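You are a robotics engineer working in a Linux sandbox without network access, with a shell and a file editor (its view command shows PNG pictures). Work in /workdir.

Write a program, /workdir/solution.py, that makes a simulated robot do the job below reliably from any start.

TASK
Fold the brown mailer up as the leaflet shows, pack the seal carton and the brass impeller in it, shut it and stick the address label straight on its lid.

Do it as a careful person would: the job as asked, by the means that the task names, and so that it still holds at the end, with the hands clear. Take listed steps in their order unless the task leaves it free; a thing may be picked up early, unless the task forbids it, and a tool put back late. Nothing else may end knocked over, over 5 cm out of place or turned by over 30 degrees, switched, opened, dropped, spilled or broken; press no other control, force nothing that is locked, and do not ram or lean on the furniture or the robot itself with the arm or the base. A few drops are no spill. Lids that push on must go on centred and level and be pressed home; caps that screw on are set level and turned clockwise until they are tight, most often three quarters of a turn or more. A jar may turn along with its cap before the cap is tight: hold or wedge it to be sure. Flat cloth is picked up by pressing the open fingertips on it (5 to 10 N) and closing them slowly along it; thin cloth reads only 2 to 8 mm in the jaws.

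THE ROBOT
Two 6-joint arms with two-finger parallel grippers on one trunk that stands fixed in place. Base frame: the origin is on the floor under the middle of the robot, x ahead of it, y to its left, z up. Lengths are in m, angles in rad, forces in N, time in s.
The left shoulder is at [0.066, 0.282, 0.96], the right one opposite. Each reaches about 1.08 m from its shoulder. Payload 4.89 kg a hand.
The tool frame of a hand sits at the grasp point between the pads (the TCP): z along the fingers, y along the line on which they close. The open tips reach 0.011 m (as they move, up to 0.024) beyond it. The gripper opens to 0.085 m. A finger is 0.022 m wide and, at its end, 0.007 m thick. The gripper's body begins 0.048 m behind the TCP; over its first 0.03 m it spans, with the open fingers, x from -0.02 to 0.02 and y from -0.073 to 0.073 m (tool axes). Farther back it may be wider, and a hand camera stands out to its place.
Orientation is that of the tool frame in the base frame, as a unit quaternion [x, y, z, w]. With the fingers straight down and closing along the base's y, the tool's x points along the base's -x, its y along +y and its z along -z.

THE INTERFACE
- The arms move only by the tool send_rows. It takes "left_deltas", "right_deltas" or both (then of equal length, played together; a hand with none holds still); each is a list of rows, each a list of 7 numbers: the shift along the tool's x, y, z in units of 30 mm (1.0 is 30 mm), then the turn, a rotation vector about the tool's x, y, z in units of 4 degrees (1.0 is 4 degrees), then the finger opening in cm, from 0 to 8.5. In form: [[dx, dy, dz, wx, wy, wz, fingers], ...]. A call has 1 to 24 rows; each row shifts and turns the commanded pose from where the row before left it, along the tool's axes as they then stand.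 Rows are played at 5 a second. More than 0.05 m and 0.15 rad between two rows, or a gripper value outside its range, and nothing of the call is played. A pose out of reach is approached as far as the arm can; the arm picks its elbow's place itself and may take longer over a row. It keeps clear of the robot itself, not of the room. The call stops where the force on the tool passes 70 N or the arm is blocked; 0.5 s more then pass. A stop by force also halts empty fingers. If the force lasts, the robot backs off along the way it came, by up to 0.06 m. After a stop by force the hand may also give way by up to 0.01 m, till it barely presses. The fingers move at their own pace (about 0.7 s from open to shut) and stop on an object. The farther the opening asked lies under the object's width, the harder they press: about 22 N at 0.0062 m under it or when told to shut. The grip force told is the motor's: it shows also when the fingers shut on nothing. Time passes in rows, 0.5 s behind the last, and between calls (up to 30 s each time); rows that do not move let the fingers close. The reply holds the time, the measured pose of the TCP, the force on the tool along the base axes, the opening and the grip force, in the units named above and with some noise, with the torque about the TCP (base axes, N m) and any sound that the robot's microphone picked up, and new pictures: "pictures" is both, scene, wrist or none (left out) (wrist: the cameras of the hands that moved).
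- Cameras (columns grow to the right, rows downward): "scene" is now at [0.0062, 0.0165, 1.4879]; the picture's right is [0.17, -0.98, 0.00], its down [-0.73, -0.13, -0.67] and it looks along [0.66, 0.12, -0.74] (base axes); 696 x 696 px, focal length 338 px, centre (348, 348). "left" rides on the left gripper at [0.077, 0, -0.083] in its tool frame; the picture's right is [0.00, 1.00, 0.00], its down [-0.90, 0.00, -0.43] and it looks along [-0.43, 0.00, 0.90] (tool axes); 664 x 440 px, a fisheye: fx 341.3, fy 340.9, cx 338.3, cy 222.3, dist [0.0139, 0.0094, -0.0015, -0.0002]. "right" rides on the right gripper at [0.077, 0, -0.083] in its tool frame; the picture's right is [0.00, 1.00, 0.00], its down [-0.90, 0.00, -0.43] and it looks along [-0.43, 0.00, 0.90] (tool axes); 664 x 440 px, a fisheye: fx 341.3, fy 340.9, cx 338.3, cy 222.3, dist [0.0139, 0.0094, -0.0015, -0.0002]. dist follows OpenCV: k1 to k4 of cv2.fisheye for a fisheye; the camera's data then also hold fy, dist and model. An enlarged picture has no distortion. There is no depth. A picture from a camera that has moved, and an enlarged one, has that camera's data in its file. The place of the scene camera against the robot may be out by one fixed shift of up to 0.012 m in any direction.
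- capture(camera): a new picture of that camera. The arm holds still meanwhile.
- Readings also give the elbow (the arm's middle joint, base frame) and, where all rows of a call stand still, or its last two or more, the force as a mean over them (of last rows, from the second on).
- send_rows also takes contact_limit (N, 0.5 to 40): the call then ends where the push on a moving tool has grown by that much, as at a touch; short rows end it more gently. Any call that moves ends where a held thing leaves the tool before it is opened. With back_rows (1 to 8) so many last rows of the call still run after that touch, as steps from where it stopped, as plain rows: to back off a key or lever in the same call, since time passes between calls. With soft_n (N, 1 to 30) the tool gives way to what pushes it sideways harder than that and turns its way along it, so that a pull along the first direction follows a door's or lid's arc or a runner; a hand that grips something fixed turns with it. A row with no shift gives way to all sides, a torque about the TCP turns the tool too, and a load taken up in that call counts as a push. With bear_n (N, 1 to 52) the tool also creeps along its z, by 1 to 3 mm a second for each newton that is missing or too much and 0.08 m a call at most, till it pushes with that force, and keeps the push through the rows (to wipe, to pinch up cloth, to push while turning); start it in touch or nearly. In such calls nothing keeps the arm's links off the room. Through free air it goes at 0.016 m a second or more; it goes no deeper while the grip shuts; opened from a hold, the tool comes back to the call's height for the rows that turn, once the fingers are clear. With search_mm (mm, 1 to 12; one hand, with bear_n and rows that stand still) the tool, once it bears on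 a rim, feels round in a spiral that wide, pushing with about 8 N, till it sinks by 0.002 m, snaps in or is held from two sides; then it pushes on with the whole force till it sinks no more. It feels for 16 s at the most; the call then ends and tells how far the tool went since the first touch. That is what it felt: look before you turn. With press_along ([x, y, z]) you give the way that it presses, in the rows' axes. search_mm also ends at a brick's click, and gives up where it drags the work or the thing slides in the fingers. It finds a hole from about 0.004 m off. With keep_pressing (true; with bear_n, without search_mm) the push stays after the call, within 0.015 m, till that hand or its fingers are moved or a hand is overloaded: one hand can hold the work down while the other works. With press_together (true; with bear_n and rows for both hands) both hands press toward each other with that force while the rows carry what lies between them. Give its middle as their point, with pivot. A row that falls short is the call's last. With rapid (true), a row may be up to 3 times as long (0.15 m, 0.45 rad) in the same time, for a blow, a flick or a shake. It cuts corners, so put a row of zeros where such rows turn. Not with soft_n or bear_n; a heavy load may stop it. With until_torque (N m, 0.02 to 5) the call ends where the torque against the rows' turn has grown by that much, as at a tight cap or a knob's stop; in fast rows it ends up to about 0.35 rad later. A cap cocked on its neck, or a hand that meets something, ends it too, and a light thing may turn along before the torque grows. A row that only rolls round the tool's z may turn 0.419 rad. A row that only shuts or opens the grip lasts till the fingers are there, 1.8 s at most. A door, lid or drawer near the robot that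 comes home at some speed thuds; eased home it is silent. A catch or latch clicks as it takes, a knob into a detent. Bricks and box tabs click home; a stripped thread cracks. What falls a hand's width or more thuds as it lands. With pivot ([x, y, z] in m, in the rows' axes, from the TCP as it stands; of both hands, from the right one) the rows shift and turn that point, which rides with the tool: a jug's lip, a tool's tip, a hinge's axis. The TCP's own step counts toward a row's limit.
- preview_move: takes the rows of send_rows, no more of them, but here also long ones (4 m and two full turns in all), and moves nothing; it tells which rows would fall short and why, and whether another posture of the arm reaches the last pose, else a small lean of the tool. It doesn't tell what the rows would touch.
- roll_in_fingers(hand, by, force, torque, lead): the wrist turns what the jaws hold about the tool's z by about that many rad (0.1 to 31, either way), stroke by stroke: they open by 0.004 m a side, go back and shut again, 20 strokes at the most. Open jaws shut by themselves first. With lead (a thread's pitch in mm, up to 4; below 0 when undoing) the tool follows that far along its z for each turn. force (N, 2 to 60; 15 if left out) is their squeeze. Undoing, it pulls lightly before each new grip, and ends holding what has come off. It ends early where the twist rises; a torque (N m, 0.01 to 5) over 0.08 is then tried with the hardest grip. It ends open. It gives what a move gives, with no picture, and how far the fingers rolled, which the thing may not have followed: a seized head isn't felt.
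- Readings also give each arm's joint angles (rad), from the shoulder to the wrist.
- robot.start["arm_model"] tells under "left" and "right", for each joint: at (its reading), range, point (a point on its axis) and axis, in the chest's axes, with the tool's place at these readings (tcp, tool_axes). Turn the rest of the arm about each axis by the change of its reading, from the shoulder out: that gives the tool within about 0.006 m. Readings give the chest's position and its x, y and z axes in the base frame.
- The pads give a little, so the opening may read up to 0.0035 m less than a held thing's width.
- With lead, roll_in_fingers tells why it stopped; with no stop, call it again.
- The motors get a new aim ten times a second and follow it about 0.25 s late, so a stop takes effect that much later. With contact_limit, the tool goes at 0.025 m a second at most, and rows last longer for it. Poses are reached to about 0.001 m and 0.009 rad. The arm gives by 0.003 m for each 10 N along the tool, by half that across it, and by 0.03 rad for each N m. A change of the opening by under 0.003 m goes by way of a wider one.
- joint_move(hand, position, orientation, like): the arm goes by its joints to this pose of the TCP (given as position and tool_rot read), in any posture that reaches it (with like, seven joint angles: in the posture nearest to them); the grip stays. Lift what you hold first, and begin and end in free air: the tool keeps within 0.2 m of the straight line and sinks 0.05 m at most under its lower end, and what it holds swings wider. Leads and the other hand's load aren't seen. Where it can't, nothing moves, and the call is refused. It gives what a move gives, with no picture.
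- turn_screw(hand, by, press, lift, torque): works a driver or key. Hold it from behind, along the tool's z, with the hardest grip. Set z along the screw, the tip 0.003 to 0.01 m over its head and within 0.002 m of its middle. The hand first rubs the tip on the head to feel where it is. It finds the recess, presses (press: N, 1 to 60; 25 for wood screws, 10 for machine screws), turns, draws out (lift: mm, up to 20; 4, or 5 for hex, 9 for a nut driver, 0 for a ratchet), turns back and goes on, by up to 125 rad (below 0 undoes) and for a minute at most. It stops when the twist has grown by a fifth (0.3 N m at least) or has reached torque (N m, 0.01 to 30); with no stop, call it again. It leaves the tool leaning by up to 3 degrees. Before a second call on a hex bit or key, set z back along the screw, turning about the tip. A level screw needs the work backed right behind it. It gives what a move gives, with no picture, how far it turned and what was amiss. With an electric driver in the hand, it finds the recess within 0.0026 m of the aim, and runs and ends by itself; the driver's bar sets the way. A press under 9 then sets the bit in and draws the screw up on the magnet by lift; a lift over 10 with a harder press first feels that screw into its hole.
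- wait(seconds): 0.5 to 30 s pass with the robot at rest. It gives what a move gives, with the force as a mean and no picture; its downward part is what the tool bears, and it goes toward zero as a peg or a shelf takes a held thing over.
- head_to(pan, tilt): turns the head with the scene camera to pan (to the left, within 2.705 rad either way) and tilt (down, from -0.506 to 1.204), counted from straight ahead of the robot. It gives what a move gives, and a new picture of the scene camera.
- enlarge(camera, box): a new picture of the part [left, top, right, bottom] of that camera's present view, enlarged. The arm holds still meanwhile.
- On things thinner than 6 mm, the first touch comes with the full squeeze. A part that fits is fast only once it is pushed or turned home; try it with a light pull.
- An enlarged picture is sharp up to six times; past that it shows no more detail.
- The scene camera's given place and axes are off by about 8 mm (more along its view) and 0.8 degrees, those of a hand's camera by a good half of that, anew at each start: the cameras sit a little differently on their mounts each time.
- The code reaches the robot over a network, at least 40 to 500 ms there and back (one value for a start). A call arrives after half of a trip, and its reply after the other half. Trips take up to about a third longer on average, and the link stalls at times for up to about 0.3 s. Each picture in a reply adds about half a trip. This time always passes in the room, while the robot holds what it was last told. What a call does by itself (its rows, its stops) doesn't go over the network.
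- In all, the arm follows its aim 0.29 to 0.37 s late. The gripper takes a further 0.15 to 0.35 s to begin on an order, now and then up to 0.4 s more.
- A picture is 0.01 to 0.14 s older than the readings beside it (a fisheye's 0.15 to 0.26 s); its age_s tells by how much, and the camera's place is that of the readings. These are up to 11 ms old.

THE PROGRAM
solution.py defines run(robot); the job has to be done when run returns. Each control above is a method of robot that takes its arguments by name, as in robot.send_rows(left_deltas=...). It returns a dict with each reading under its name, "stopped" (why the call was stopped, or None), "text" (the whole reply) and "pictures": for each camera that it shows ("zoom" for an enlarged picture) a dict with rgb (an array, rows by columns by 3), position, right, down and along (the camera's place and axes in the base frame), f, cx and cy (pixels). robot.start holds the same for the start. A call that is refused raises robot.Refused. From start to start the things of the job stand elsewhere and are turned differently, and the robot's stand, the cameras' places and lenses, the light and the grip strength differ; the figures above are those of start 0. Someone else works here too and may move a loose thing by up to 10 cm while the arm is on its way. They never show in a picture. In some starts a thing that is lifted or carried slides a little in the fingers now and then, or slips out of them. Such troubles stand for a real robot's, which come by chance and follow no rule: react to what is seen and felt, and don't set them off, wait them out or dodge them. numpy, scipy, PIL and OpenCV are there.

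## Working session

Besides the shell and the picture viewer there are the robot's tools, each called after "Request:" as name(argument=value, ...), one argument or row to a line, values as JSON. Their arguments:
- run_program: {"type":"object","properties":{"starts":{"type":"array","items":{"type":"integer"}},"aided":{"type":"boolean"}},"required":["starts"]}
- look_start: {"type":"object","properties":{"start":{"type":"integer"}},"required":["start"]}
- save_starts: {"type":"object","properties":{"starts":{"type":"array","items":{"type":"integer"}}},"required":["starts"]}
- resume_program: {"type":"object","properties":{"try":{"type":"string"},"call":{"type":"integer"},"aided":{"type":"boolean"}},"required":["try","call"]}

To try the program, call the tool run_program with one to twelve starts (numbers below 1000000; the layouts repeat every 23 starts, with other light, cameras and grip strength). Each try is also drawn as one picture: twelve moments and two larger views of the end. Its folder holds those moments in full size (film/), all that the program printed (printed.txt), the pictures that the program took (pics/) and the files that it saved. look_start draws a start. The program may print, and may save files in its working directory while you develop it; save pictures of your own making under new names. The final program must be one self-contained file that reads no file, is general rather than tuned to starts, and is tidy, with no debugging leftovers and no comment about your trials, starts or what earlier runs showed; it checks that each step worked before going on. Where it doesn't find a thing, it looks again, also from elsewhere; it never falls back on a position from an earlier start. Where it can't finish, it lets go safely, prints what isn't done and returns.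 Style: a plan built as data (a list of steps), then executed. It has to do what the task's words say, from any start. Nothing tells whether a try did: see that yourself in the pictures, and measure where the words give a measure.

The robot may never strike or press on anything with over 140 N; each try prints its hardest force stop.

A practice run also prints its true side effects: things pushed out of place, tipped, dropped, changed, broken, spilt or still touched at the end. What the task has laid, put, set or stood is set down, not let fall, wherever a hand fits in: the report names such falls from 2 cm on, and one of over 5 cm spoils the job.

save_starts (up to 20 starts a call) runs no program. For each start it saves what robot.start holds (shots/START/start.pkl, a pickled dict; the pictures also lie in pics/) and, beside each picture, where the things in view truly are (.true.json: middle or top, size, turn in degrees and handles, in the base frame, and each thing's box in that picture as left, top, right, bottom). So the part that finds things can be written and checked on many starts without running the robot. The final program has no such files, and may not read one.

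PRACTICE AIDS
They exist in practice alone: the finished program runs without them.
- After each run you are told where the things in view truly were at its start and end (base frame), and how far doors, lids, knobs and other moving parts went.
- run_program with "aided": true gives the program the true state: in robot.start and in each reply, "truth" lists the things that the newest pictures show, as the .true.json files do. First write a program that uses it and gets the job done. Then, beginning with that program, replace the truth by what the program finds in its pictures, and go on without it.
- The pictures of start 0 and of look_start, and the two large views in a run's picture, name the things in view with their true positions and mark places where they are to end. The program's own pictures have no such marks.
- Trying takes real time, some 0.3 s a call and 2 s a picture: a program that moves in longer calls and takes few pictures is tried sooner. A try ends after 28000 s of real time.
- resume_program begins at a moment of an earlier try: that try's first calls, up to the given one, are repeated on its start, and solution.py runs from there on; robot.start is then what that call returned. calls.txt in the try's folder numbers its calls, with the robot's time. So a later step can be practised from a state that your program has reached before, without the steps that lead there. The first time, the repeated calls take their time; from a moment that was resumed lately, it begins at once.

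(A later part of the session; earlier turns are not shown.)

```bash
cd /workdir; cat dev/dbg.py; cat dev/f1.py; cat dev/f2.py; cat dev/t.py
```

```text
np.set_printoptions(precision=1, suppress=True, linewidth=200)
class Dev(Arms):
    def __init__(s, robot):
        super().__init__(robot); s.n = 0; s.A = {}; s.local = hasattr(type(robot), 'shot'); s.cam = None; s.calls = 0; s.seen = set(); s.t0 = time.time()
    def send(s, **k):
        r = super().send(**k); s.calls += 1
        t = [l for l in r['text'].split('time_s')[0].strip().split('\n') if l and 'changed by as much' not in l]
        t += [l for l in r['text'].split('time_s')[-1].split('\n')[1:] if l and not l.startswith(('left_', 'right_', 'chest', 'head pan', 'left joints', 'right joints'))]
        t = [l for l in t if not (l.startswith(('stops so far', 'hardest')) and l in s.seen)]; s.seen |= set(t)
        if t: print('  !!', ' | '.join(t)[:260])
        if 'would meet' in r['text'] or 'blocked' in r['text'] or 'passed' in (r['stopped'] or ''):
            s.bad = getattr(s, 'bad', 0) + 1
            if s.bad > getattr(s, 'allow', 0): raise Failed('blocked')
        return r
    def log(s, t='', hs=HANDS):
        print(t, 't=%.0f' % s.reading['time_s'], *[h[0].upper() + str(s.at(h)[:3]) + ' F' + str(s.force(h)) + (' g%.1f' % s.gap(h) if s.target[h][6] or s.gap(h) > 1 else '') for h in ([hs] if isinstance(hs, str) else hs)], (s.reading['stopped'] or '')[:30])
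    def snap(s, name, p=(0, 30, 40), w=75, real=True, **k):
        if not s.local and not real: return
        s.n += 1; c = s.frame.point(p) / 1000
        if s.local:
            s.robot.shot('%d %s' % (s.n, name), c, **k); r = s.robot.reply(None)
        else:
            if s.cam is None: s.cam = s.robot.start['pictures'].get('scene') or s.robot.capture(camera='scene')['pictures']['scene']
            m = s.cam; d = c - m['position']
            u = m['cx'] + m['f'] * (d @ m['right']) / (d @ m['along']); v = m['cy'] + m['f'] * (d @ m['down']) / (d @ m['along'])
            r = s.robot.enlarge(camera='scene', box=[int(u - w), int(v - w), int(u + w), int(v + w)]); s.calls += 1
            im = r['pictures']['zoom']['rgb'][:, :, ::-1].copy(); cv2.putText(im, '%d %s' % (s.n, name), (5, 25), 0, 0.8, (0, 255, 255), 2); cv2.imwrite('s%02d.png' % s.n, im)
        s.state('#%d %s' % (s.n, name), r)
    def state(s, name, r=None, hs=()):
        out = []
        for t in (r or s.reading).get('truth') or []:
            if 'now' in t:
                n = t['name'][13:]; s.A[n] = t['now']
                if abs(t['now'] - (90 if getattr(s, 'formed', 0) and n.split()[-1] in ('ear', 'wall', 'top') else 0)) > (3 if getattr(s, 'formed', 0) else 1.5): out.append((''.join(w[0] for w in n.split()).upper() if n != 'lid' else 'Lid') + '=%.0f' % t['now'])
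            elif t['name'] == 'brown mailer':
                s.true = Frame(1000 * t['centre'][0], 1000 * t['centre'][1], t['yaw'] + 90)
                out.append('@%s %.0f/%s' % (s.frame.local(1000 * np.array(t['centre'])).round(), s.true.yaw - s.frame.yaw, t['tilt']))
        print('  c%d t%.0f' % (s.calls, s.reading['time_s']), name, ' '.join(sorted(out)), *[h[0].upper() + str(s.at(h)[:3]) + ' F' + str(s.force(h)) + (' g%.1f' % s.gap(h) if s.target[h][6] or s.gap(h) > 1 else '') for h in ([hs] if isinstance(hs, str) else hs)], *(['| ' + ' '.join(k + (':%.0f' % v if v > 0.2 else '') for k, v in sorted(s.robot.touch.items()) if not k.endswith('>floor'))] if s.local and getattr(s, 'verbose', 0) else []))
        if s.local: s.robot.touch = {}
    def wait(s, t): s.reading = s.robot.wait(seconds=t); s.calls += 1

def side_of(hand): return (lambda p: p) if hand == 'right' else mirrored

def under(hinge, L, a, lean=45, ov=14):
    """(outward, up) place of a leaning fingertip that holds a panel at angle a"""
    d = vec(cosd(a), sind(a)); axis = vec(sind(lean), cosd(lean)); face = vec(-cosd(lean), sind(lean))
    c = d * L - axis * ov if a < 90 - lean else d * (L - ov)
    return vec(hinge, 1.5) + c + 1.5 * vec(sind(a), -cosd(a)) - 11 * face

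def at_tuck(a):
    n = np.interp(a, [0, 30, 60, 90], [28, 24, 17, 9]); z = np.interp(a, [0, 30, 60, 90], [0, 0, 6, 12]); r = 190
    return pose(54, 56.5 + r * cosd(a) + n * sind(a), 1.5 + r * sind(a) - n * cosd(a) - z, az=-165, lx=np.interp(a, [30, 90], [58, 48]), ly=15)

def back_wall(b):
    b.move({'left': [pose(0, -100, 70, ly=-50), pose(0, -100, 16, ly=-50)], 'right': [pose(130, 200, 90, az=-180, lx=40), pose(110, 262, 30, az=-165, lx=58, ly=15)]})
    b.go('left', pose(0, -100, -11, ly=-50), step=8); b.snap('tilt', (50, 50, 20), az=-90, el=10, width=0.5)
    b.go('right', pose(54, 246, 30, az=-165, lx=58, ly=15), step=20); b.state('in')
    b.go('left', pose(0, -100, 16, ly=-50), pose(0, -90, 40, ly=-55), pose(-15, 2, 45, ly=-66), pose(-15, 2, 24, ly=-66), step=20); b.state('over')
    b.go('left', pose(-15, 2, 12, ly=-66), step=4)
    b.press('left', 30); b.snap('under', (50, 50, 20), az=-120, el=20, width=0.5, real=False); b.state('held')
    def v(a, x=35, r=48):
        return pose(x, 56.5 + r * cosd(a) + 11 * sind(a), 1.5 + r * sind(a) - 11 * cosd(a), az=-160, lx=np.interp(a, [90, 135], [35, 25]), ly=np.interp(a, [90, 135], [32, 0]))
    for k in (range(25, 52, 13), range(64, 91, 13)):
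        b.go('right', *[at_tuck(a) for a in k], step=30); b.snap('90', (0, 50, 100), real=False, az=-110); b.state('up', hs='right')
    b.go('right', v(93, 50, 170), v(95, 45, 100), v(95), step=30); b.snap('95', (0, 50, 100), real=False, az=-110); b.state('95', hs='right')
    b.go('right', *[v(a) for a in (110, 128)], step=15); b.state('128', hs='right')
    b.go('right', *[v(a) for a in (140, 150, 157)], step=8, still=2); b.state('over', hs='right'); b.wait(15); b.snap('135', (0, 0, 60), az=-90, el=10); b.log('over')
    b.go('right', v(140), v(120), v(100), v(80), v(65), step=12); b.go('right', but(v(60), x=175, dy=10, dz=20)); b.snap('rel')

def front_wall(b):
    def w(a, **k):
        u, z = under(56.5, 62.9, a, **k); return pose(22, -u, z, ly=-45)
    b.move({'left': [pose(-60, -30, 80, lx=-28, ly=-20), pose(-20, 20, 30, lx=-28, ly=-12), pose(-20, 20, 8, lx=-28, ly=-12)], 'right': [pose(200, 0, 140, az=-135, lx=20), pose(120, -150, 80, ly=-45), pose(30, -150, 10, ly=-45)]})
    b.press('left', 35); b.state('held')
    b.go('right', but(w(-8), dy=-25), w(-8), *[w(a) for a in (5, 18, 30, 44, 60, 75, 90)], *[w(a, ov=13) for a in (105, 120, 132)], step=15, still=8); b.state('over', hs='right')
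    b.go('right', *[w(a) for a in (110, 85, 60)], pose(50, -105, 90, ly=-40)); b.state('rel')

PARK = pose(190, -70, 130, az=-110, lx=20, ly=-15)
GRIP = pose(45, -56.5, 22, az=0, lx=18)
def grip(b, hand):
    m = side_of(hand); o = other(hand); n = side_of(o); g = but(GRIP, dy=-10, gap=60)
    b.go(hand, m(but(drawn_back(g, 85), dx=25)), m(drawn_back(g, 60)), m(g)); b.go(hand, m(but(GRIP, gap=14)), still=2); b.go(hand, m(GRIP), still=4); b.state('grip', hs=HANDS)
    p = b.aim(o)
    if p[1] > -30: b.go(o, but(p, dz=20)); b.go(o, n(pose(60, -5, 110, lx=28, ly=-12)), n(PARK))
    else: b.go(o, but(p, gap=24), still=2); b.go(o, drawn_back(but(p, gap=24), 75), n(but(PARK, az=-60)), n(PARK))
    b.snap('held'); b.log('held')

def ears(b, hand):
    m = side_of(hand); s = 1 if hand == 'right' else -1
    def w(e, x, y, z, bearing, lean=55): return m(pose(x, e * y, z, az=-180 + e * bearing, lx=lean * cosd(bearing), ly=e * lean * sind(bearing)))
    for e in (-1, 1):
        v = dict(p=(s * 90, e * 40, 30), az=180 + s * 20, el=70, width=0.3, real=False)
        b.go(hand, w(e, 165, 100, 45, 30), w(e, 130, 80, 17, 30), w(e, 126, 52, 17, 20), w(e, 112, 32, 18, 5), w(e, 92, 24, 20, -10), w(e, 72, 27, 22, -20), w(e, 61, 37, 22, -25), step=25, still=4); b.state('ear')
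        b.go(hand, w(e, 72, 24, 24, -20), w(e, 125, 16, 28, 0), w(e, 175, 0, 45, 0)); b.state('rel')

def beside(edge, hinge, r, a, ov=24):
    n = vec(0, -sind(a), cosd(a)); E = vec(edge, hinge + r * cosd(a), 1.5 + r * sind(a))
    return E - ov * vec(.707, 0, .707) - n * np.interp(a, [0, 30, 60, 90, 135], [17, 18, 16, 13, 0])

def fork(a, fold, gap, r=30):
    g = vec(93.2, 1.5) + sum(L * vec(cosd(t), sind(t)) for L, t in ((63.1, a), (6.9, a + fold / 2), (r, a + fold)))
    return pose(g[0], 0, g[1], lx=90 - a - fold, gap=gap)

def raise_side(b, hand):
    m = side_of(hand); s = 1 if hand == 'right' else -1
    v = dict(p=(s * 100, 0, 50), az=180, el=25, width=0.3)
    def w(a, ov):
        along, u, z = beside(52, 93.2, 104, a, ov); return m(pose(u, -along, z, ly=-45))
    b.go(hand, m(pose(200, -90, 40, ly=-45)), but(w(-3, 20), dy=-30, dz=-15), but(w(-3, 20), dz=-15)); b.snap('ready', real=False, **v)
    b.go(hand, *[w(a, 22) for a in (0, 12, 25, 40, 55, 70, 87)], step=20); b.snap('85', **v)

def crease_side(b, hand):
    m = side_of(hand); s = 1 if hand == 'right' else -1
    v = dict(p=(s * 120, 0, 50), az=180 + s * 10, el=20, width=0.35)
    f = lambda *a, **k: m(fork(*a, **k))
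    b.go(hand, but(f(50, 0, 60, 90), dy=-70), f(50, 0, 60, 90), f(50, 0, 60)); b.snap('ready', real=False, **v)
    b.go(hand, f(50, 0, 4), still=2); b.state('grip', hs=hand)
    b.go(hand, *[f(50 - 35 * min(1, 1.5 * t), 122 * t, 4) for t in np.linspace(0.1, 1, 10)], still=10); b.snap('folded', **v); b.log('folded')
    b.go(hand, *[f(15 + 37 * t, 122 - 57 * t, 4) for t in np.linspace(0.2, 1, 5)]); b.state('back', hs=hand)
    b.go(hand, f(52, 65, 30), still=2); b.go(hand, f(52, 65, 30, 85)); b.snap('free', real=False, **v); b.state('free')

def upright(b, hand):
    m = side_of(hand)
    b.go(hand, m(pose(170, 60, 150, az=-180, lx=45)), m(pose(150, 170, 150, az=-180, lx=50)), m(but(at_tuck(58), dy=10)), *[m(at_tuck(a)) for a in (70, 82, 94)], still=1); b.state('back', hs=hand)
    b.go(hand, m(at_tuck(80)), m(but(at_tuck(80), x=190)), m(PARK)); b.state('rel')

def roll(b, hand):
    m = side_of(hand); s = 1 if hand == 'right' else -1
    v = dict(p=(s * 90, 0, 50), az=180, el=25, width=0.3)
    def die(x, z, lean, gap, y=0, ly=0):
        "the pad face of the inner finger ends at x, z"
        return m(pose(x + gap / 2 * cosd(lean), y, z - gap / 2 * sind(lean), lx=lean, ly=ly, gap=gap))
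    b.go(hand, die(104, 104, 10, 0, -25, -30), die(104, 104, 12, 70, -25, -30), step=15, still=2); b.snap('a', real=False, **v)
    b.go(hand, die(84, 102, 20, 70, -8, -10), die(65, 94, 20, 70), die(50, 82, 20, 70), step=20); b.state('b')
    b.go(hand, die(45, 62, 15, 62), die(50, 42, 8, 48), die(62, 34, 0, 36, 10, -15), step=10); b.state('d', hs=hand)
    b.go(hand, m(pose(86, 22, 26, ly=-35, gap=24)), m(pose(89.8, 24, 21, ly=-35, gap=6.5)), step=8, still=3); b.state('pinch', hs=hand)
    b.press(hand, 50); b.state('pressed', hs=hand)
    b.go(hand, but(b.aim(hand), gap=10), still=6, bear_n=50, keep_pressing=True, push=-UP); b.state('gap 10', hs=hand)
    b.go(hand, but(b.aim(hand), gap=30, dz=20), still=1); b.go(hand, m(pose(89.8, 0, 100, ly=-20, gap=30))); b.snap('done', **v)

def pull(b, goal):
    p = lambda c, z: pose(148.7 + c, 68.8 + c, z)
    both = lambda *P: {'left': [mirrored(q) for q in P], 'right': list(P)}
    b.move(both(p(6, 120), p(6, 12))); b.move(both(p(6, 2)), still=1)
    b.move(both(p(6, 2)), still=3, bear_n=4, keep_pressing=True)
    z = {h: b.aim(h)[2] for h in HANDS}; start = b.frame
    def at(h, t):
        f = Frame(*(start.origin + t * (goal.origin - start.origin))[:2], start.yaw + t * (goal.yaw - start.yaw))
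        return start.from_base(f.to_base(side_of(h)(but(p(0.6, z[h]), y=68.8))))
    b.move({h: [at(h, t) for t in (0, .25, .5, .75, 1)] for h in HANDS}, step=14, bear_n=4, keep_pressing=True, still=1); b.frame = goal
    b.move(both(p(4, 3), p(4, 40))); b.snap('pulled', w=110)


def run(robot):
    b = Dev(robot); b.frame = Frame(724.1, 101.2, -13.1); b.verbose = b.local and __import__('os').environ.get('V')
    todo = globals().get('ARG') or TODO
    if todo[0] != 'P':
        b.frame = Frame(622, 90); b.snap('start', real=True); b.frame = b.true
        for h in HANDS:
            if b.gap(h) < 5: b.target[h][6] = 0
    for c in todo:
        h = 'right' if c.isupper() else 'left'
        b.formed = c.upper() in 'KIHWTDLA'; STAGE[c.upper()](b, h)
        if c in 'PBF': b.frame = b.true
        elif c in 'Gg': b.frame = Frame(*b.frame.point([b.frame.local(b.true.origin)[0], 0, 0])[:2], b.frame.yaw)
STAGE = {'P': lambda b, h: pull(b, Frame(622, 90)), 'B': lambda b, h: back_wall(b), 'F': lambda b, h: front_wall(b), 'E': ears, 'S': raise_side, 'U': upright, 'R': roll, 'G': grip}

def push_back(b, hand):
    m = side_of(hand); b.go(other(hand), side_of(other(hand))(PARK))
    b.go(hand, m(but(GRIP, dy=72)), step=14); b.frame = Frame(*b.frame.point([0, 72, 0])[:2], b.frame.yaw)
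    b.go(hand, m(but(GRIP, gap=24)), still=2); b.go(hand, m(drawn_back(but(GRIP, gap=24), 80)), m(but(PARK, az=-60)), m(PARK)); b.snap('back', w=100)

def item(b, name):
    t = [t for t in b.reading['truth'] if t['name'] == name] or [t for t in b.robot.start['truth'] if t['name'] == name]
    return b.frame.local(1000 * np.array(t[0]['centre'])), t[0]['yaw'] + 90 - b.frame.yaw

def pack(b, hand):
    v = dict(p=(0, 0, 30), az=180, el=50, width=0.35)
    if not b.local: b.reading = b.robot.capture(camera='scene')
    found = {n: item(b, n) for n in ('seal carton', 'brass impeller')}
    for name, width, x, y, az in (('seal carton', 48, -26, 2, -90), ('brass impeller', 52, 24, 0, -50)):
        c, yaw = found[name]; a = (yaw % 180 - 180) if width == 48 else az
        g = pose(c[0], c[1], 6, az=a, gap=width + 22)
        b.go(hand, pose(250, -10, 110), but(g, z=110), but(g, z=40)); b.go(hand, g, step=15, still=1); b.go(hand, but(g, gap=width - 9), still=3); b.snap('held', p=c, real=False, el=20, width=0.2)
        g = but(g, gap=width - 9); p = pose(x, y, 9, az=az, gap=width - 9)
        b.go(hand, but(g, z=36), but(p, x=max(c[0], 235), z=36), but(p, x=190, z=36), but(p, x=150, z=84), but(p, z=84), step=30, still=2); b.snap('over', real=False, el=10, width=0.3)
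        b.go(hand, but(p, z=16), step=15); b.go(hand, but(p, z=4), contact_limit=4); b.state('down', hs=hand)
        p = opened(b.aim(hand), width + 6); b.go(hand, p, still=2); b.snap('put', **v)
        if width == 48:
            b.go(hand, but(p, z=32), but(p, z=32, x=-10, gap=0), but(p, z=32, x=18, gap=0), but(p, z=9, x=18, gap=0), step=20); b.go(hand, but(p, z=9, x=-5.5, gap=0), step=6)
            p = but(p, x=5, gap=0); b.go(hand, but(p, z=12)); b.snap('nudged', **v)
        b.go(hand, but(p, z=100))
    b.go(hand, PARK); b.snap('packed', **v); print([item(b, n) for n in found])

SIDE = pose(89.8, -24, 36, ly=-15)
def let_go(b, hand):
    p = b.aim(hand)
    if abs(p[0]) < 120:
        p = opened(p, 26); b.go(hand, p, still=2); b.go(hand, drawn_back(p, 70), side_of(hand)(PARK))

def hold_side(b, hand):
    m = side_of(hand); g = but(SIDE, gap=40)
    b.go(hand, m(drawn_back(g, 70)), m(g)); b.go(hand, m(but(SIDE, gap=16)), still=2); b.go(hand, m(SIDE), still=3); b.state('side', hs=hand)
    let_go(b, other(hand))

def wing(b, hand):
    m = side_of(hand); s = 1 if hand == 'right' else -1; v = dict(p=(s * 80, 50, 120), az=180, el=70, width=0.35)
    def die(across, out, gap=70): return m(pose(81.8 + out, 67.5 - across + gap / 2, 122, az=-180, lx=65, gap=gap))
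    b.go(hand, m(pose(200, 40, 150, az=-180, lx=50)), die(-22, 90), die(-22, 32)); b.snap('ready', real=False, **v)
    b.go(hand, *[die(*p) for p in ((-5, 31), (9, 29), (22, 22))], step=15); b.snap('70', real=False, **v)
    b.go(hand, *[die(*p) for p in ((32, 12), (36, -2), (32, -17), (26, -28))], step=15); b.snap('130', **v)
    b.go(hand, die(14, -30, 28), step=15, still=1); b.go(hand, die(3, -30, 3), still=4); b.snap('pinched', **v); b.log('pinched', hand)
    b.go(hand, die(25, -28, 60), die(42, -10), die(44, 20), die(44, 60), step=20); b.snap('free', **v)
    b.go(hand, m(PARK))

def lid_point(lid, r, back=85): return vec(56.5, 1.5) + 62.9 * vec(cosd(back), sind(back)) + r * vec(-sind(lid), cosd(lid))
def tuck(b, hand):
    v = dict(p=(0, 20, 130), az=-110, el=10, width=0.45)
    def f(a, gap=0, r=22, lid=-5):
        y, z = lid_point(lid, 109.6) + r * vec(-sind(a), cosd(a)); return pose(25, y, z, az=0, ly=-a, gap=gap)
    b.go(hand, pose(150, 20, 250, az=-45), f(-5, 50, 80), f(-5, 50)); b.go(hand, f(-5, 14), still=2); b.go(hand, f(-5), still=3); b.snap('tuck', **v)
    b.go(hand, *[f(a) for a in range(10, 106, 19)], still=3); b.snap('folded', **v); b.log('folded')
    b.go(hand, f(80), f(58)); b.go(hand, f(58, 30), still=2); b.go(hand, f(58, 30, 80)); b.snap('free', **v)

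def hold_top(b, hand):
    m = side_of(hand); p = opened(b.aim(hand), 26); b.go(hand, p, still=2); t = pose(100, 0, 70, az=0, lx=22)
    b.go(hand, drawn_back(p, 60), m(but(t, z=100)), m(but(t, z=76))); b.press(hand, 15); b.state('top', hs=hand)

def straddle(lid, fold, d=30, slack=0, x=15):
    "fingertips on the lid and on the tuck, each d from their fold"
    apex = lid_point(lid, 109.6); half = 90 - fold / 2; tilt = lid + half - 2 * (90 - fold / 2) + 0
    tilt = lid - half
    y, z = apex + (d * cosd(half) - slack) * vec(sind(tilt), -cosd(tilt))
    return pose(x, y, z, az=0, ly=-tilt, gap=2 * (d * sind(half) + 1.5 / cosd(half)))

def shut(b, hand):
    v = dict(p=(0, 0, 100), az=-100, el=10, width=0.45)
    b.go(hand, pose(40, 20, 260, az=0), but(straddle(5, 75, slack=45), gap=64), but(straddle(0, 70, slack=12), gap=64)); b.snap('ready', **v)
    b.go(hand, straddle(10, 75), straddle(20, 85), straddle(32, 96), straddle(45, 106), step=15); b.snap('45', **v); b.log('45')
    b.go(hand, straddle(56, 108), straddle(66, 106), step=10); b.snap('66', **v); b.log('66')
    b.go(hand, straddle(74, 98, 18), step=8); b.state('74', hs=hand)
    p = b.aim(hand); y = p[1] + p[6] / 2
    b.go(hand, pose(15, -30 - 30, 84, az=0, ly=-10, gap=60), step=8); b.snap('80', **v)
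    b.go(hand, pose(15, -30 - 30, 63, az=0, ly=-10, gap=60), contact_limit=10); b.snap('shut', **v); b.log('shut'); b.wait(3)
    b.go(hand, pose(15, -60, 120, az=0, gap=60), PARK); b.wait(3); b.snap('end', **v)
STAGE.update(K=push_back, I=pack, H=hold_side, W=wing, T=tuck, D=hold_top, L=shut)
TODO='KI'
```

```bash
cd /workdir; cat dev/loc.py; cat dev/rep.py; cat dev/vis.py; cat dev/mont.py; ls /tmp/*.pkl; ls runs
```

```text
import sys,pickle,os; sys.path.insert(0,'/workdir/dev')
import rep
src=''.join(open('/workdir/dev/'+f).read() for f in ['core.py','dbg.py']+sys.argv[1].split('+'))
ns={}; exec(compile(src,'x','exec'),ns)
a=sys.argv[2] if len(sys.argv)>2 else ''
if a.startswith('@'):
    r=pickle.load(open('/tmp/%s.pkl'%a[1:],'rb')); r.frames=[]; m=r.start['arm_model']; r.start=r.reply(None); r.start['arm_model']=m; r.peak=0
else: r=rep.Robot(**eval('dict(%s)'%a))
ns['ARG']=os.environ.get('A','')
try: ns['run'](r)
finally:
    print('peak %.0f N, %d calls, %.0f s'%(r.peak,r.calls,r.d.time))
    if r.frames: r.save(pick=eval(sys.argv[3]) if len(sys.argv)>3 and sys.argv[3] else None)
    if os.environ.get('SAVE'): r.frames=[]; pickle.dump(r,open('/tmp/%s.pkl'%os.environ['SAVE'],'wb'))
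"""My own rough model of the cell, for designing motions offline."""
import numpy as np, mujoco, cv2, sys
from scipy.spatial import ConvexHull
from kin import *
T=1.5
import os
MARGIN=' margin="0.005" gap="0.005"' if int(mujoco.__version__.split('.')[1])<9 else ' gap="0.005"'
def mir(P): return [(-x,y) for x,y in P]
def box(x0,x1,y0,y1): return [(x0,y0),(x1,y0),(x1,y1),(x0,y1)]
EAR=[(89.9,59.3),(139,59.3),(141.7,62),(141.7,101),(119,115),(89.9,117)]
WING=[(81.8,121.5),(99,128),(118,143),(134.3,168),(134.3,204),(81.8,222)]
TUCK=[(-77,229),(77,229),(77,268),(72,279),(61,284),(-61,284),(-72,279),(-77,268)]
PAN={'floor':(None,box(-93.2,93.2,-56.5,56.5),None,None,0),
 'front wall':('floor',box(-89.9,89.9,-119.4,-56.5),(0,-56.5),(-1,0),180),
 'back wall':('floor',box(-89.9,89.9,56.5,119.4),(0,56.5),(1,0),180),
 'lid':('back wall',box(-81.8,81.8,119.4,229),(0,119.4),(1,0),164),
 'tuck flap':('lid',TUCK,(0,229),(1,0),154)}
for n,s in (('right',1),('left',-1)):
    f=(lambda P:P) if s>0 else mir
    PAN[n+' front ear']=('front wall',f([(x,-y) for x,y in EAR]),(s*89.9,-88),(0,-s),58)
    PAN[n+' back ear']=('back wall',f(EAR),(s*89.9,88),(0,-s),58)
    PAN[n+' lid wing']=('lid',f(WING),(s*81.8,172),(0,-s),100)
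    PAN[n+' outer wall']=('floor',f(box(93.2,156.3,-57.8,57.8)),(s*93.2,0),(0,-s),113)
    PAN[n+' wall top']=(n+' outer wall',f(box(156.3,163.2,-54.5,54.5)),(s*156.3,0),(0,-s),109)
    PAN[n+' inner wall']=(n+' wall top',f([(163.2,-54),(223.3,-51),(223.3,51),(163.2,54)]),(s*163.2,0),(0,-s),108)
def build(o,yaw,edge,mu_pad,mu_tab,mu_card,items,limit):
    assets=[]
    def mesh(name,V):
        assets.append(f'<mesh name="{name}" vertex="'+' '.join('%.5f'%v for v in np.ravel(V))+'"/>')
    def panel(n):
        par,P,piv,ax,L=PAN[n]; k=n.replace(' ','_')
        mesh(k,[(x/1e3,y/1e3,z/1e3) for x,y in P for z in (-T,T)])
        j='<freejoint name="floor"/>' if par is None else f'<joint name="{k}" pos="{piv[0]/1e3} {piv[1]/1e3} 0" axis="{ax[0]} {ax[1]} 0" range="-100 {limit}" stiffness="1" damping="{L*5e-5}" armature="{L*4e-7}" frictionloss="{L*1.2e-4}" solimpfriction="0.999 0.9999 0.001" solreffriction="0.004 1" solreflimit="0.004 1"/>'
        pos=f'pos="{o[0]} {o[1]} {0.7415}" euler="0 0 {yaw}"' if par is None else ''
        Q=np.array(P)/1e3; c=(Q.max(0)+Q.min(0))/2; z=(Q.max(0)-Q.min(0))/2
        shape=f'type="box" pos="{c[0]} {c[1]} 0" size="{z[0]} {z[1]} {T/1e3}"' if len(P)==4 and 'inner' not in n else f'type="mesh" mesh="{k}"'
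        return f'<body name="{k}" {pos}>{j}<geom name="{k}" {shape} density="170" contype="2" conaffinity="7" friction="{mu_card}" rgba=".75 .6 .42 1"/>'+''.join(panel(c) for c in PAN if PAN[c][0]==n)+'</body>'
    blank=panel('floor')
    def prism(name,P,w): mesh(name,[(x/1e3,y/1e3,z/1e3) for y,z in P for x in (-w,w)]); return f'type="mesh" mesh="{name}"'
    hands=acts=eqs=''
    for h in ('left','right'):
        G='contype="4" conaffinity="10" priority="2" mass="0.01"'+MARGIN
        D=G+' friction="0.5" rgba=".3 .3 .33 1"'
        fing=''
        for s in (1,-1):
            k=f'{h}{s}'; m=lambda P:[(s*y,z) for y,z in P]
            fing+=f'''<body pos="0 {s*0.0132} -0.078" gravcomp="1"><joint name="a{k}" axis="{s} 0 0" range="-2 47" armature="0.002" damping="0.15"/>
            <geom name="link{k}" {prism('l'+k,m([(-6,0),(0,-6),(6,-3),(42,41),(37,50),(31,46)]),19.5)} {D}/>
            <body pos="0 {s*0.037} 0.044" gravcomp="1"><joint name="b{k}" axis="{-s} 0 0" armature="0.002"/>
            <geom name="pad{k}" type="box" size="0.011 0.0035 0.01875" pos="0 {s*-0.0042} 0.0257" {G} friction="{mu_pad}" rgba=".6 .6 .65 1"/>
            <geom name="back{k}" {prism('f'+k,m([(-1,5),(5,5),(5,35),(2,38),(-1,38)]),7.5)} {D}/>
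            <geom name="knuckle{k}" {prism('k'+k,m([(-6,-4),(-6,6),(5,6),(21,-1),(24,-7),(19,-13)]),13.5)} {D}/></body></body>
            <body pos="0 {s*0.0306} -0.084" gravcomp="1"><joint name="c{k}" axis="{s} 0 0" armature="0.002"/>
            <body pos="0 {s*0.0315} -0.0037" gravcomp="1"><joint name="d{k}" axis="{-s} 0 0" armature="0.002"/>
            <geom name="coupler{k}" {prism('c'+k,m([(-6,0),(0,-6),(6,0),(12,47),(6,53),(0,47)]),17.5)} {D}/></body><inertial pos="0 0 0" mass="0.01" diaginertia="1e-5 1e-5 1e-5"/></body>'''
            E='solref="0.004 1" solimp="0.99 0.999 0.001"'
            eqs+=f'<joint joint1="b{k}" joint2="a{k}" {E}/><joint joint1="c{k}" joint2="a{k}" {E}/><joint joint1="d{k}" joint2="a{k}" polycoef="0 0.01 0 0 0" {E}/>'
        eqs+=f'<joint joint1="a{h}1" joint2="a{h}-1" {E}/>'
        hands+=f'''<body name="m{h}" mocap="true"><site name="m{h}"/></body><body name="{h}" gravcomp="1"><freejoint name="{h}"/><site name="{h}"/>
        <inertial pos="0 0 0" mass="3" diaginertia="0.03 0.03 0.03"/>
        <geom name="barrel{h}" type="cylinder" size="0.038 0.09" pos="0 0 -0.193" {D}/>
        <geom name="palm{h}" {prism('p'+h,[(-15,-48),(15,-48),(42,-85),(37,-104),(-37,-104),(-42,-85)],12)} {D}/>
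        <geom name="sbox{h}" type="box" size="0.0125 0.022 0.019" pos="-0.0425 0 -0.103" {D}/>
        <geom name="cam{h}" type="box" size="0.013 0.013 0.013" pos="0.083 0 -0.101" euler="0 -25 0" {D}/>
        <geom name="stalk{h}" type="box" size="0.022 0.005 0.005" pos="0.054 0 -0.114" euler="0 -25 0" {D}/>{fing}</body>'''
        acts+=f'<position name="g{h}" joint="a{h}1" kp="22" forcerange="-2.4 2.4"/>'
    its=''
    for n,(x,y,a) in items.items():
        g={'seal carton':'type="box" size="0.036 0.024 0.0095" mass="0.04" rgba=".9 .5 .1 1"','brass impeller':'type="cylinder" size="0.026 0.009" mass="0.12" rgba=".8 .7 .1 1"'}[n]
        its+=f'<body name="{n}" pos="{x} {y} 0.7496" euler="0 0 {a}"><freejoint/><geom name="{n}" {g} contype="2" conaffinity="7" friction="0.5"/></body>'
    return f'''<mujoco><option timestep="0.002" jacobian="sparse" tolerance="1e-7" iterations="30" integrator="implicitfast" cone="elliptic" impratio="50" noslip_iterations="0"><flag multiccd="enable"/></option>
    <default><geom solref="0.004 1" solimp="0.97 0.995 0.0005"/></default><asset>{''.join(assets)}</asset>
    <worldbody><geom name="top" type="box" size="0.3 0.6 0.015" pos="{edge+0.3} 0.05 0.725" contype="8" conaffinity="2" priority="1" friction="{mu_tab}" rgba=".3 .5 .42 1"/><geom name="table" type="plane" size="2 2 1" pos="0 0 0.74" contype="0" conaffinity="0" priority="1" friction="{mu_tab}"/>
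    {blank}{its}{hands}</worldbody><equality>{eqs}</equality><actuator>{acts}</actuator></mujoco>'''
def gap2a(g): return np.arcsin(0.037/0.0575)-np.arcsin((0.037-(0.085-g)/2)/0.0575)
def a2gap(a): return 0.085-2*(0.037-0.0575*np.sin(np.arcsin(0.037/0.0575)-a))
HS=('left','right')
class Refused(Exception): pass
class Robot:
    Refused=Refused
    def __init__(s,o=(0.7241,0.1012),yaw=-103.1,edge=0.6,seed=0,mu_pad=0.6,mu_tab=0.5,mu_card=0.45,items={},limit=179,back=(0.48,9),slop=0.0005,start=0):
        s.m=m=mujoco.MjModel.from_xml_string(build(o,yaw,edge,mu_pad,mu_tab,mu_card,items,limit)); s.d=d=mujoco.MjData(m)
        s.rng=np.random.default_rng(seed); s.K,st=load(start); s.items=items; s.back=back; s.slop=slop
        s.names=[n for n in PAN if n!='floor']; J=[m.joint(n.replace(' ','_')) for n in s.names]
        s.qa=np.array([j.qposadr[0] for j in J]); s.ji=np.array([j.id for j in J]); s.L=np.array([PAN[n][4] for n in s.names])/180
        s.mx=np.zeros(len(J)); s.rest=np.zeros(len(J)); s.latched={}
        s.cmd={};s.aim={};s.g={};s.gq={};s.keep={};s.F={};s.M={};s.hist={};s.play={};s.Ff={}
        for h in HS:
            p,R=s.K[h].tcp.copy(),s.K[h].R0.copy(); s.cmd[h]=[p,R]; s.aim[h]=[p.copy(),R.copy()]; s.g[h]=0.085; s.gq[h]=0.085; s.play[h]=p.copy()
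            a=m.joint(h).qposadr[0]; d.qpos[a:a+3]=p; d.qpos[a+3:a+7]=np.roll(Rot.from_matrix(R).as_quat(),1); s.F[h]=np.zeros(3); s.M[h]=np.zeros(3); s.Ff[h]=np.zeros(3)
            s.hist[h]=[(p.copy(),R.copy())]*10
        s.hb={h:m.body(h).id for h in HS}; s.hv={h:m.joint(h).dofadr[0] for h in HS}
        for h in HS: m.dof_damping[s.hv[h]:s.hv[h]+3]=300; m.dof_damping[s.hv[h]+3:s.hv[h]+6]=1.8
        mujoco.mj_forward(m,d); s.tick(0.1); s.calls=0; s.peak=0; s.warned=set(); s.frames=[]; s.film=None; s.touch={}
        s.start=s.reply(None); s.start['arm_model']=st['arm_model']; s.start['pictures']={}
    def creases(s):
        m,d=s.m,s.d; q=np.degrees(d.qpos[s.qa]); s.mx=np.maximum(s.mx,np.abs(q))
        s.cr=getattr(s,'cr',0*q); s.cr=s.cr+(1-s.cr)*(np.abs(q)>np.maximum(20,0.93*s.mx))*0.01/5
        sb=np.maximum(12,np.minimum(s.mx,(s.back[0]-0.08*s.cr)*s.mx+s.back[1]))
        My=np.interp(s.mx,[0,45,100],[0.23,0.23,0.16])*s.L*(1-0.15*s.cr)
        s.rest=np.clip(s.rest,q-sb,q+sb); m.jnt_stiffness[s.ji]=My/np.radians(sb); m.qpos_spring[s.qa]=np.radians(s.rest)
        fl=m.body('floor').id; Rf=d.xmat[fl].reshape(3,3); d.qfrc_applied[:]=0
        for n,sg in (('right',1),('left',-1)):
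            b=m.body(n+'_inner_wall').id; p=d.xpos[b]+d.xmat[b].reshape(3,3)@[sg*0.2245,0,0]; l=Rf.T@(p-d.xpos[fl])
            if n not in s.latched and abs(sg*l[0]-0.0863)<0.0015 and l[2]<0.0045:
                s.latched[n]=d.time; s.sound='click'
                for k in (' outer wall',' wall top',' inner wall'):
                    i=s.names.index(n+k); m.jnt_range[s.ji[i]]=np.radians([89,90.5])
    def pose(s,h): return s.d.xpos[s.hb[h]].copy(),s.d.xmat[s.hb[h]].reshape(3,3).copy()
    def tick(s,dur=0.02):
        m,d=s.m,s.d
        for _ in range(int(round(dur/0.02))):
            for h in HS:
                s.hist[h]=s.hist[h][1:]+[(s.cmd[h][0].copy(),s.cmd[h][1].copy())]; p,R=s.hist[h][2]
                s.play[h]=np.clip(s.play[h],p-s.slop,p+s.slop)
                s.aim[h][0]=s.aim[h][0]+0.18*(s.play[h]-s.aim[h][0]); D=s.aim[h][1].T@R; s.aim[h][1]=s.aim[h][1]@rv(0.09*np.array([D[2,1]-D[1,2],D[0,2]-D[2,0],D[1,0]-D[0,1]]))
                tg=s.g[h] if s.g[h]>0 else -0.007
                s.gq[h]+=np.clip(tg-s.gq[h],-0.0024,0.0024); d.ctrl[m.actuator('g'+h).id]=gap2a(s.gq[h])
            for _ in range(2):
                s.creases()
                for h in HS:
                    p,R=s.pose(h); f=R@((R.T@(s.aim[h][0]-p))*[5000,5000,3300]); D=s.aim[h][1]@R.T; t=33*0.5*np.array([D[2,1]-D[1,2],D[0,2]-D[2,0],D[1,0]-D[0,1]])
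                    d.xfrc_applied[s.hb[h]]=np.r_[f,t]; v=d.qvel[s.hv[h]:s.hv[h]+3]
                    s.F[h]=-(f-300*v); s.M[h]=-t
                mujoco.mj_step(m,d,5)
            for h in HS: s.Ff[h]+=0.35*(s.F[h]-s.Ff[h])
            if getattr(s,'touch',None) is not None:
                k=(m.geom_contype[d.contact.geom]==4).any(1)
                for (g1,g2),dist in zip(d.contact.geom[k],d.contact.dist[k]):
                    if m.geom_contype[g1]!=4: g1,g2=g2,g1
                    a,b=m.geom(g1).name,m.geom(g2).name
                    a=a.replace('left','L').replace('right','R').replace('-1','').replace('1','').replace('back','pad')+'>'+(''.join(w[0] for w in b.split('_')).upper() if '_' in b else b)
                    s.touch[a]=min(s.touch.get(a,9),max(0,dist*1000))
    def angles(s): return dict(zip(s.names,np.degrees(s.d.qpos[s.qa])))
    def truth(s):
        d,m=s.d,s.m; out=[]
        for n,b in [('brown mailer','floor')]+[(n,n) for n in s.items]:
            i=m.body(b).id; R=d.xmat[i].reshape(3,3)
            out.append(dict(name=n,centre=list(d.xpos[i]),yaw=np.degrees(np.arctan2(R[1,0],R[0,0])),tilt=round(np.degrees(np.arccos(min(1,R[2,2]))))))
        return out+[dict(name='brown mailer '+n,now=a) for n,a in s.angles().items()]
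    def reply(s,stop,text=''):
        r={'stopped':stop,'time_s':s.d.time,'truth':s.truth(),'pictures':{},'text':text+'time_s'}
        if getattr(s,'sound',None): r['sound']=s.sound; r['text']+='\nheard: '+s.sound; s.sound=None
        for h in HS:
            p,R=s.pose(h); r[h+'_position']=list(p); r[h+'_tool_rot']=list(Rot.from_matrix(R).as_quat())
            r[h+'_contact_force']=list(s.Ff[h]+s.rng.normal(0,0.55,3)); r[h+'_mean force']=list(s.Ff[h]+s.rng.normal(0,0.15,3)); r[h+'_moment']=list(s.M[h])
            r[h+'_finger_gap']=max(0,a2gap(s.d.joint(f'a{h}1').qpos[0])); r[h+'_joint angles']=list(np.insert(s.K[h].q,2,0))
        return r
    def check(s):
        for h in HS:
            k=s.K[h]; k.q,e=k.ik(*s.cmd[h])
            if e>0.001 and (s.calls,h) not in s.warned: s.warned.add((s.calls,h)); print('  REACH',h,s.cmd[h][0].round(3),k.q.round(2),'%.3f'%e)
        C={h:s.K[h].caps(s.K[h].q) for h in HS}
        c=min(segd(a,b,c,d)-r-q+0.015*(i>4 or j>4) for i,(a,b,r) in enumerate(C['left']) for j,(c,d,q) in enumerate(C['right']))
        if c<0.03 and (s.calls,'c') not in s.warned: s.warned.add((s.calls,'c')); print('  ARMS CLOSE %.3f'%c)
        for h in HS:
            lo=min(min(a[2],b[2])-r if max(a[0],b[0])>0.55 else 1 for a,b,r in C[h][:4])
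            if lo<0.77 and (s.calls,'t') not in s.warned: s.warned.add((s.calls,'t')); print('  ARM LOW',h,'%.3f'%lo)
    def send_rows(s,left_deltas=None,right_deltas=None,contact_limit=None,bear_n=None,press_along=None,keep_pressing=False,pictures=None,press_together=False):
        rows={h:np.array(r,float) for h,r in zip(HS,(left_deltas,right_deltas)) if r is not None}; s.calls+=1
        for r in rows.values():
            assert 1<=len(r)<=24 and np.linalg.norm(r[:,:3],axis=1).max()*0.03<=0.0501 and r[:,6].min()>=0 and r[:,6].max()<=8.5
            assert all(np.linalg.norm(x[3:6])*np.radians(4)<=(0.419 if not np.any(x[:5]) else 0.1501) for x in r)
        for h in rows: s.keep.pop(h,None)
        s.tick(0.12); F0={h:s.Ff[h].copy() for h in HS}; stop=None
        for i in range(len(next(iter(rows.values())))):
            n=10
            if contact_limit: n=max(10,int(max(np.linalg.norm(r[i,:3])*0.03 for r in rows.values())/0.025/0.02))
            if all(not np.any(r[i,:6]) for r in rows.values()): n=max(n,int(max(abs(r[i,6]/100-s.g[h]) for h,r in rows.items())/0.0024+10*any(abs(r[i,6]/100-s.g[h])>1e-4 for h,r in rows.items())))
            dp={h:s.cmd[h][1]@r[i,:3]*0.03/n for h,r in rows.items()}
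            for j in range(n):
                for h,r in rows.items():
                    s.g[h]=r[i,6]/100; s.cmd[h][0]=s.cmd[h][0]+dp[h]; s.cmd[h][1]=s.cmd[h][1]@rv(np.radians(4)*r[i,3:6]/n)
                    if bear_n:
                        u=s.cmd[h][1]@(np.array(press_along) if press_along else [0,0,1.]); miss=bear_n+s.Ff[h]@u
                        s.cmd[h][0]=s.cmd[h][0]+u*np.clip(miss*0.0009,-0.016,0.016)*0.02
                s.tick()
                for h in HS:
                    s.peak=max(s.peak,np.linalg.norm(s.Ff[h]))
                    if np.linalg.norm(s.Ff[h])>70: stop=f'stopped ({h} hand): the force on the tool passed its limit'
                    if contact_limit and h in rows and np.any(dp[h]) and -(s.Ff[h]-F0[h])@dp[h]/np.linalg.norm(dp[h])>contact_limit: stop=f'stopped ({h} hand): the force on the tool changed by as much as was asked'
                if stop: break
            s.check()
            if stop: break
        if stop:
            for h in HS:
                if h not in s.keep or 'limit' in stop: s.cmd[h][0]=s.pose(h)[0]+0; s.hist[h]=[(s.cmd[h][0].copy(),s.cmd[h][1].copy())]*10; s.aim[h][0]=s.cmd[h][0].copy()
        s.tick(0.5); r=None
        if bear_n:
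            for h in rows:
                if keep_pressing: s.keep[h]=1
                else:
                    u=s.cmd[h][1]@(np.array(press_along) if press_along else [0,0,1.]); r=s.reply(stop); s.cmd[h][0]=s.cmd[h][0]-u*((s.cmd[h][0]-s.pose(h)[0])@u)*0.7
        r=r or s.reply(stop); s.tick(0.12); return r
    def wait(s,seconds): s.tick(seconds); return s.reply(None)
    def __getstate__(s): return dict(s.__dict__)
    def polys(s):
        m,d=s.m,s.d
        if not hasattr(s,'faces'):
            s.faces=[]
                z=m.geom_size[g]; t=m.geom_type[g]
                if t==0: continue
                if t==7: i=m.geom_dataid[g]; V=m.mesh_vert[m.mesh_vertadr[i]:m.mesh_vertadr[i]+m.mesh_vertnum[i]].astype(float)
                elif t==6: V=np.array([(a,b,c) for a in (-1,1) for b in (-1,1) for c in (-1,1)])*z
                else: V=np.array([(z[0]*np.cos(a),z[0]*np.sin(a),c*z[1]) for a in np.arange(14)*np.pi/7 for c in (-1,1)])
                for e in np.unique(ConvexHull(V).equations.round(4),axis=0):
                    P=V[np.abs(V@e[:3]+e[3])<1.5e-4]
                    if len(P)>2: s.faces.append((g,P,e[:3]))
        for g,P,n in s.faces:
            R=d.geom_xmat[g].reshape(3,3); yield P@R.T+d.geom_xpos[g],R@n,m.geom_rgba[g]
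    def draw(s,c,az=180,el=35,S=440,width=0.44):
        a,e=np.radians([az,el]); v=np.array([np.cos(a)*np.cos(e),np.sin(a)*np.cos(e),np.sin(e)]); r=np.array([-np.sin(a),np.cos(a),0]); u=np.cross(v,r); k=S/width
        im=np.full((S,S,3),235,np.uint8); Z=np.full((S,S),-9.); yy,xx=np.mgrid[:S,:S]
        for P,n,col in s.polys():
            if n@v<0.01: continue
            Q=P-c; uv=cv2.convexHull(np.c_[S/2+k*Q@r,S/2-k*Q@u].round().astype(np.int32))
            x,y,w,h=cv2.boundingRect(uv); x0,y0,x1,y1=max(x,0),max(y,0),min(x+w,S),min(y+h,S)
            if x0>=x1 or y0>=y1: continue
            M=np.zeros((y1-y0,x1-x0),np.uint8); cv2.fillConvexPoly(M,uv-[x0,y0],1); cv2.polylines(M,[uv-[x0,y0]],True,2)
            z=np.clip((Q[0]@n-(xx[y0:y1,x0:x1]-S/2)/k*(r@n)+(yy[y0:y1,x0:x1]-S/2)/k*(u@n))/(n@v),(Q@v).min(),(Q@v).max())
            ok=(M>0)&(z>Z[y0:y1,x0:x1]); Z[y0:y1,x0:x1][ok]=z[ok]; cc=255*col[2::-1]*(0.7+0.3*n@[-0.5,0.3,0.8])
            im[y0:y1,x0:x1][ok&(M==1)]=cc; im[y0:y1,x0:x1][ok&(M==2)]=cc*0.5
        return im
    def shot(s,name,c,**k):
        im=s.draw(np.array(c),**k); cv2.putText(im,name,(4,18),0,0.6,(0,0,200),2); s.frames.append(im)
    def save(s,f='/tmp/a.png',cols=4,pick=None):
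        ims=[s.frames[i] for i in pick if i<len(s.frames)] if pick else list(s.frames); cols=min(cols,len(ims))
        while len(ims)%cols: ims.append(np.zeros_like(ims[0]))
        cv2.imwrite(f,np.vstack([np.hstack(ims[i:i+cols]) for i in range(0,len(ims),cols)]))
import numpy as np, cv2
def project(c,P):
    d=np.asarray(P,float)-np.array(c['position'])
    x,y,z=d@np.array(c['right']),d@np.array(c['down']),d@np.array(c['along'])
    if c.get('dist') is not None:
        r=np.hypot(x,y)+1e-12; t=np.arctan2(r,z); k=c['dist']; t2=t*t
        td=t*(1+t2*(k[0]+t2*(k[1]+t2*(k[2]+t2*k[3]))))
        return np.stack([c['cx']+c['f']*td*x/r,c['cy']+c['fy']*td*y/r],-1)
    return np.stack([c['cx']+c['f']*x/z,c['cy']+c['f']*y/z],-1)
def rect(c,o,ex,ey,xr,yr,res):
    xs=np.arange(xr[0],xr[1],res); ys=np.arange(yr[1],yr[0],-res)
    P=np.array(o)+xs[None,:,None]*np.array(ex)+ys[:,None,None]*np.array(ey)
    uv=project(c,P).astype(np.float32)-0.5
    return cv2.remap(c['rgb'],uv[...,0],uv[...,1],cv2.INTER_CUBIC)
import sys,glob,cv2,numpy as np
d=sorted(glob.glob('/workdir/runs/*'))[-1] if sys.argv[1]=='-' else glob.glob('/workdir/runs/'+sys.argv[1]+'*')[0]
fs=sorted(glob.glob(d+'/s[0-9]*.png'))
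if len(sys.argv)>2 and sys.argv[2]!='all': fs=[d+'/s%02d.png'%int(i) for i in sys.argv[2].split(',')]
n=len(fs); cols=min(n,2 if n==4 else 3 if n<=9 else 4); S=int(sys.argv[3]) if len(sys.argv)>3 else min(696,1400//cols)
ims=[cv2.resize(cv2.imread(f),(S,S),interpolation=cv2.INTER_AREA) for f in fs]
while len(ims)%cols: ims.append(np.zeros_like(ims[0]))
cv2.imwrite('/tmp/a.png',np.vstack([np.hstack(ims[i:i+cols]) for i in range(0,len(ims),cols)])); print(d,n)
/tmp/a.pkl
/tmp/s1.pkl
/tmp/s2.pkl
/tmp/s3.pkl
/tmp/s4.pkl
002_start0
003_start0
004_start0
005_start0
006_start0
007_start0
008_start0
009_start0
010_start0
011_start0
012_start0
013_start0
014_start0
015_start0
016_start0
017_start0
018_start0
019_start0
020_start0
021_start0
022_start0
023_start0
024_start0
025_start0
026_start0
027_start0
```

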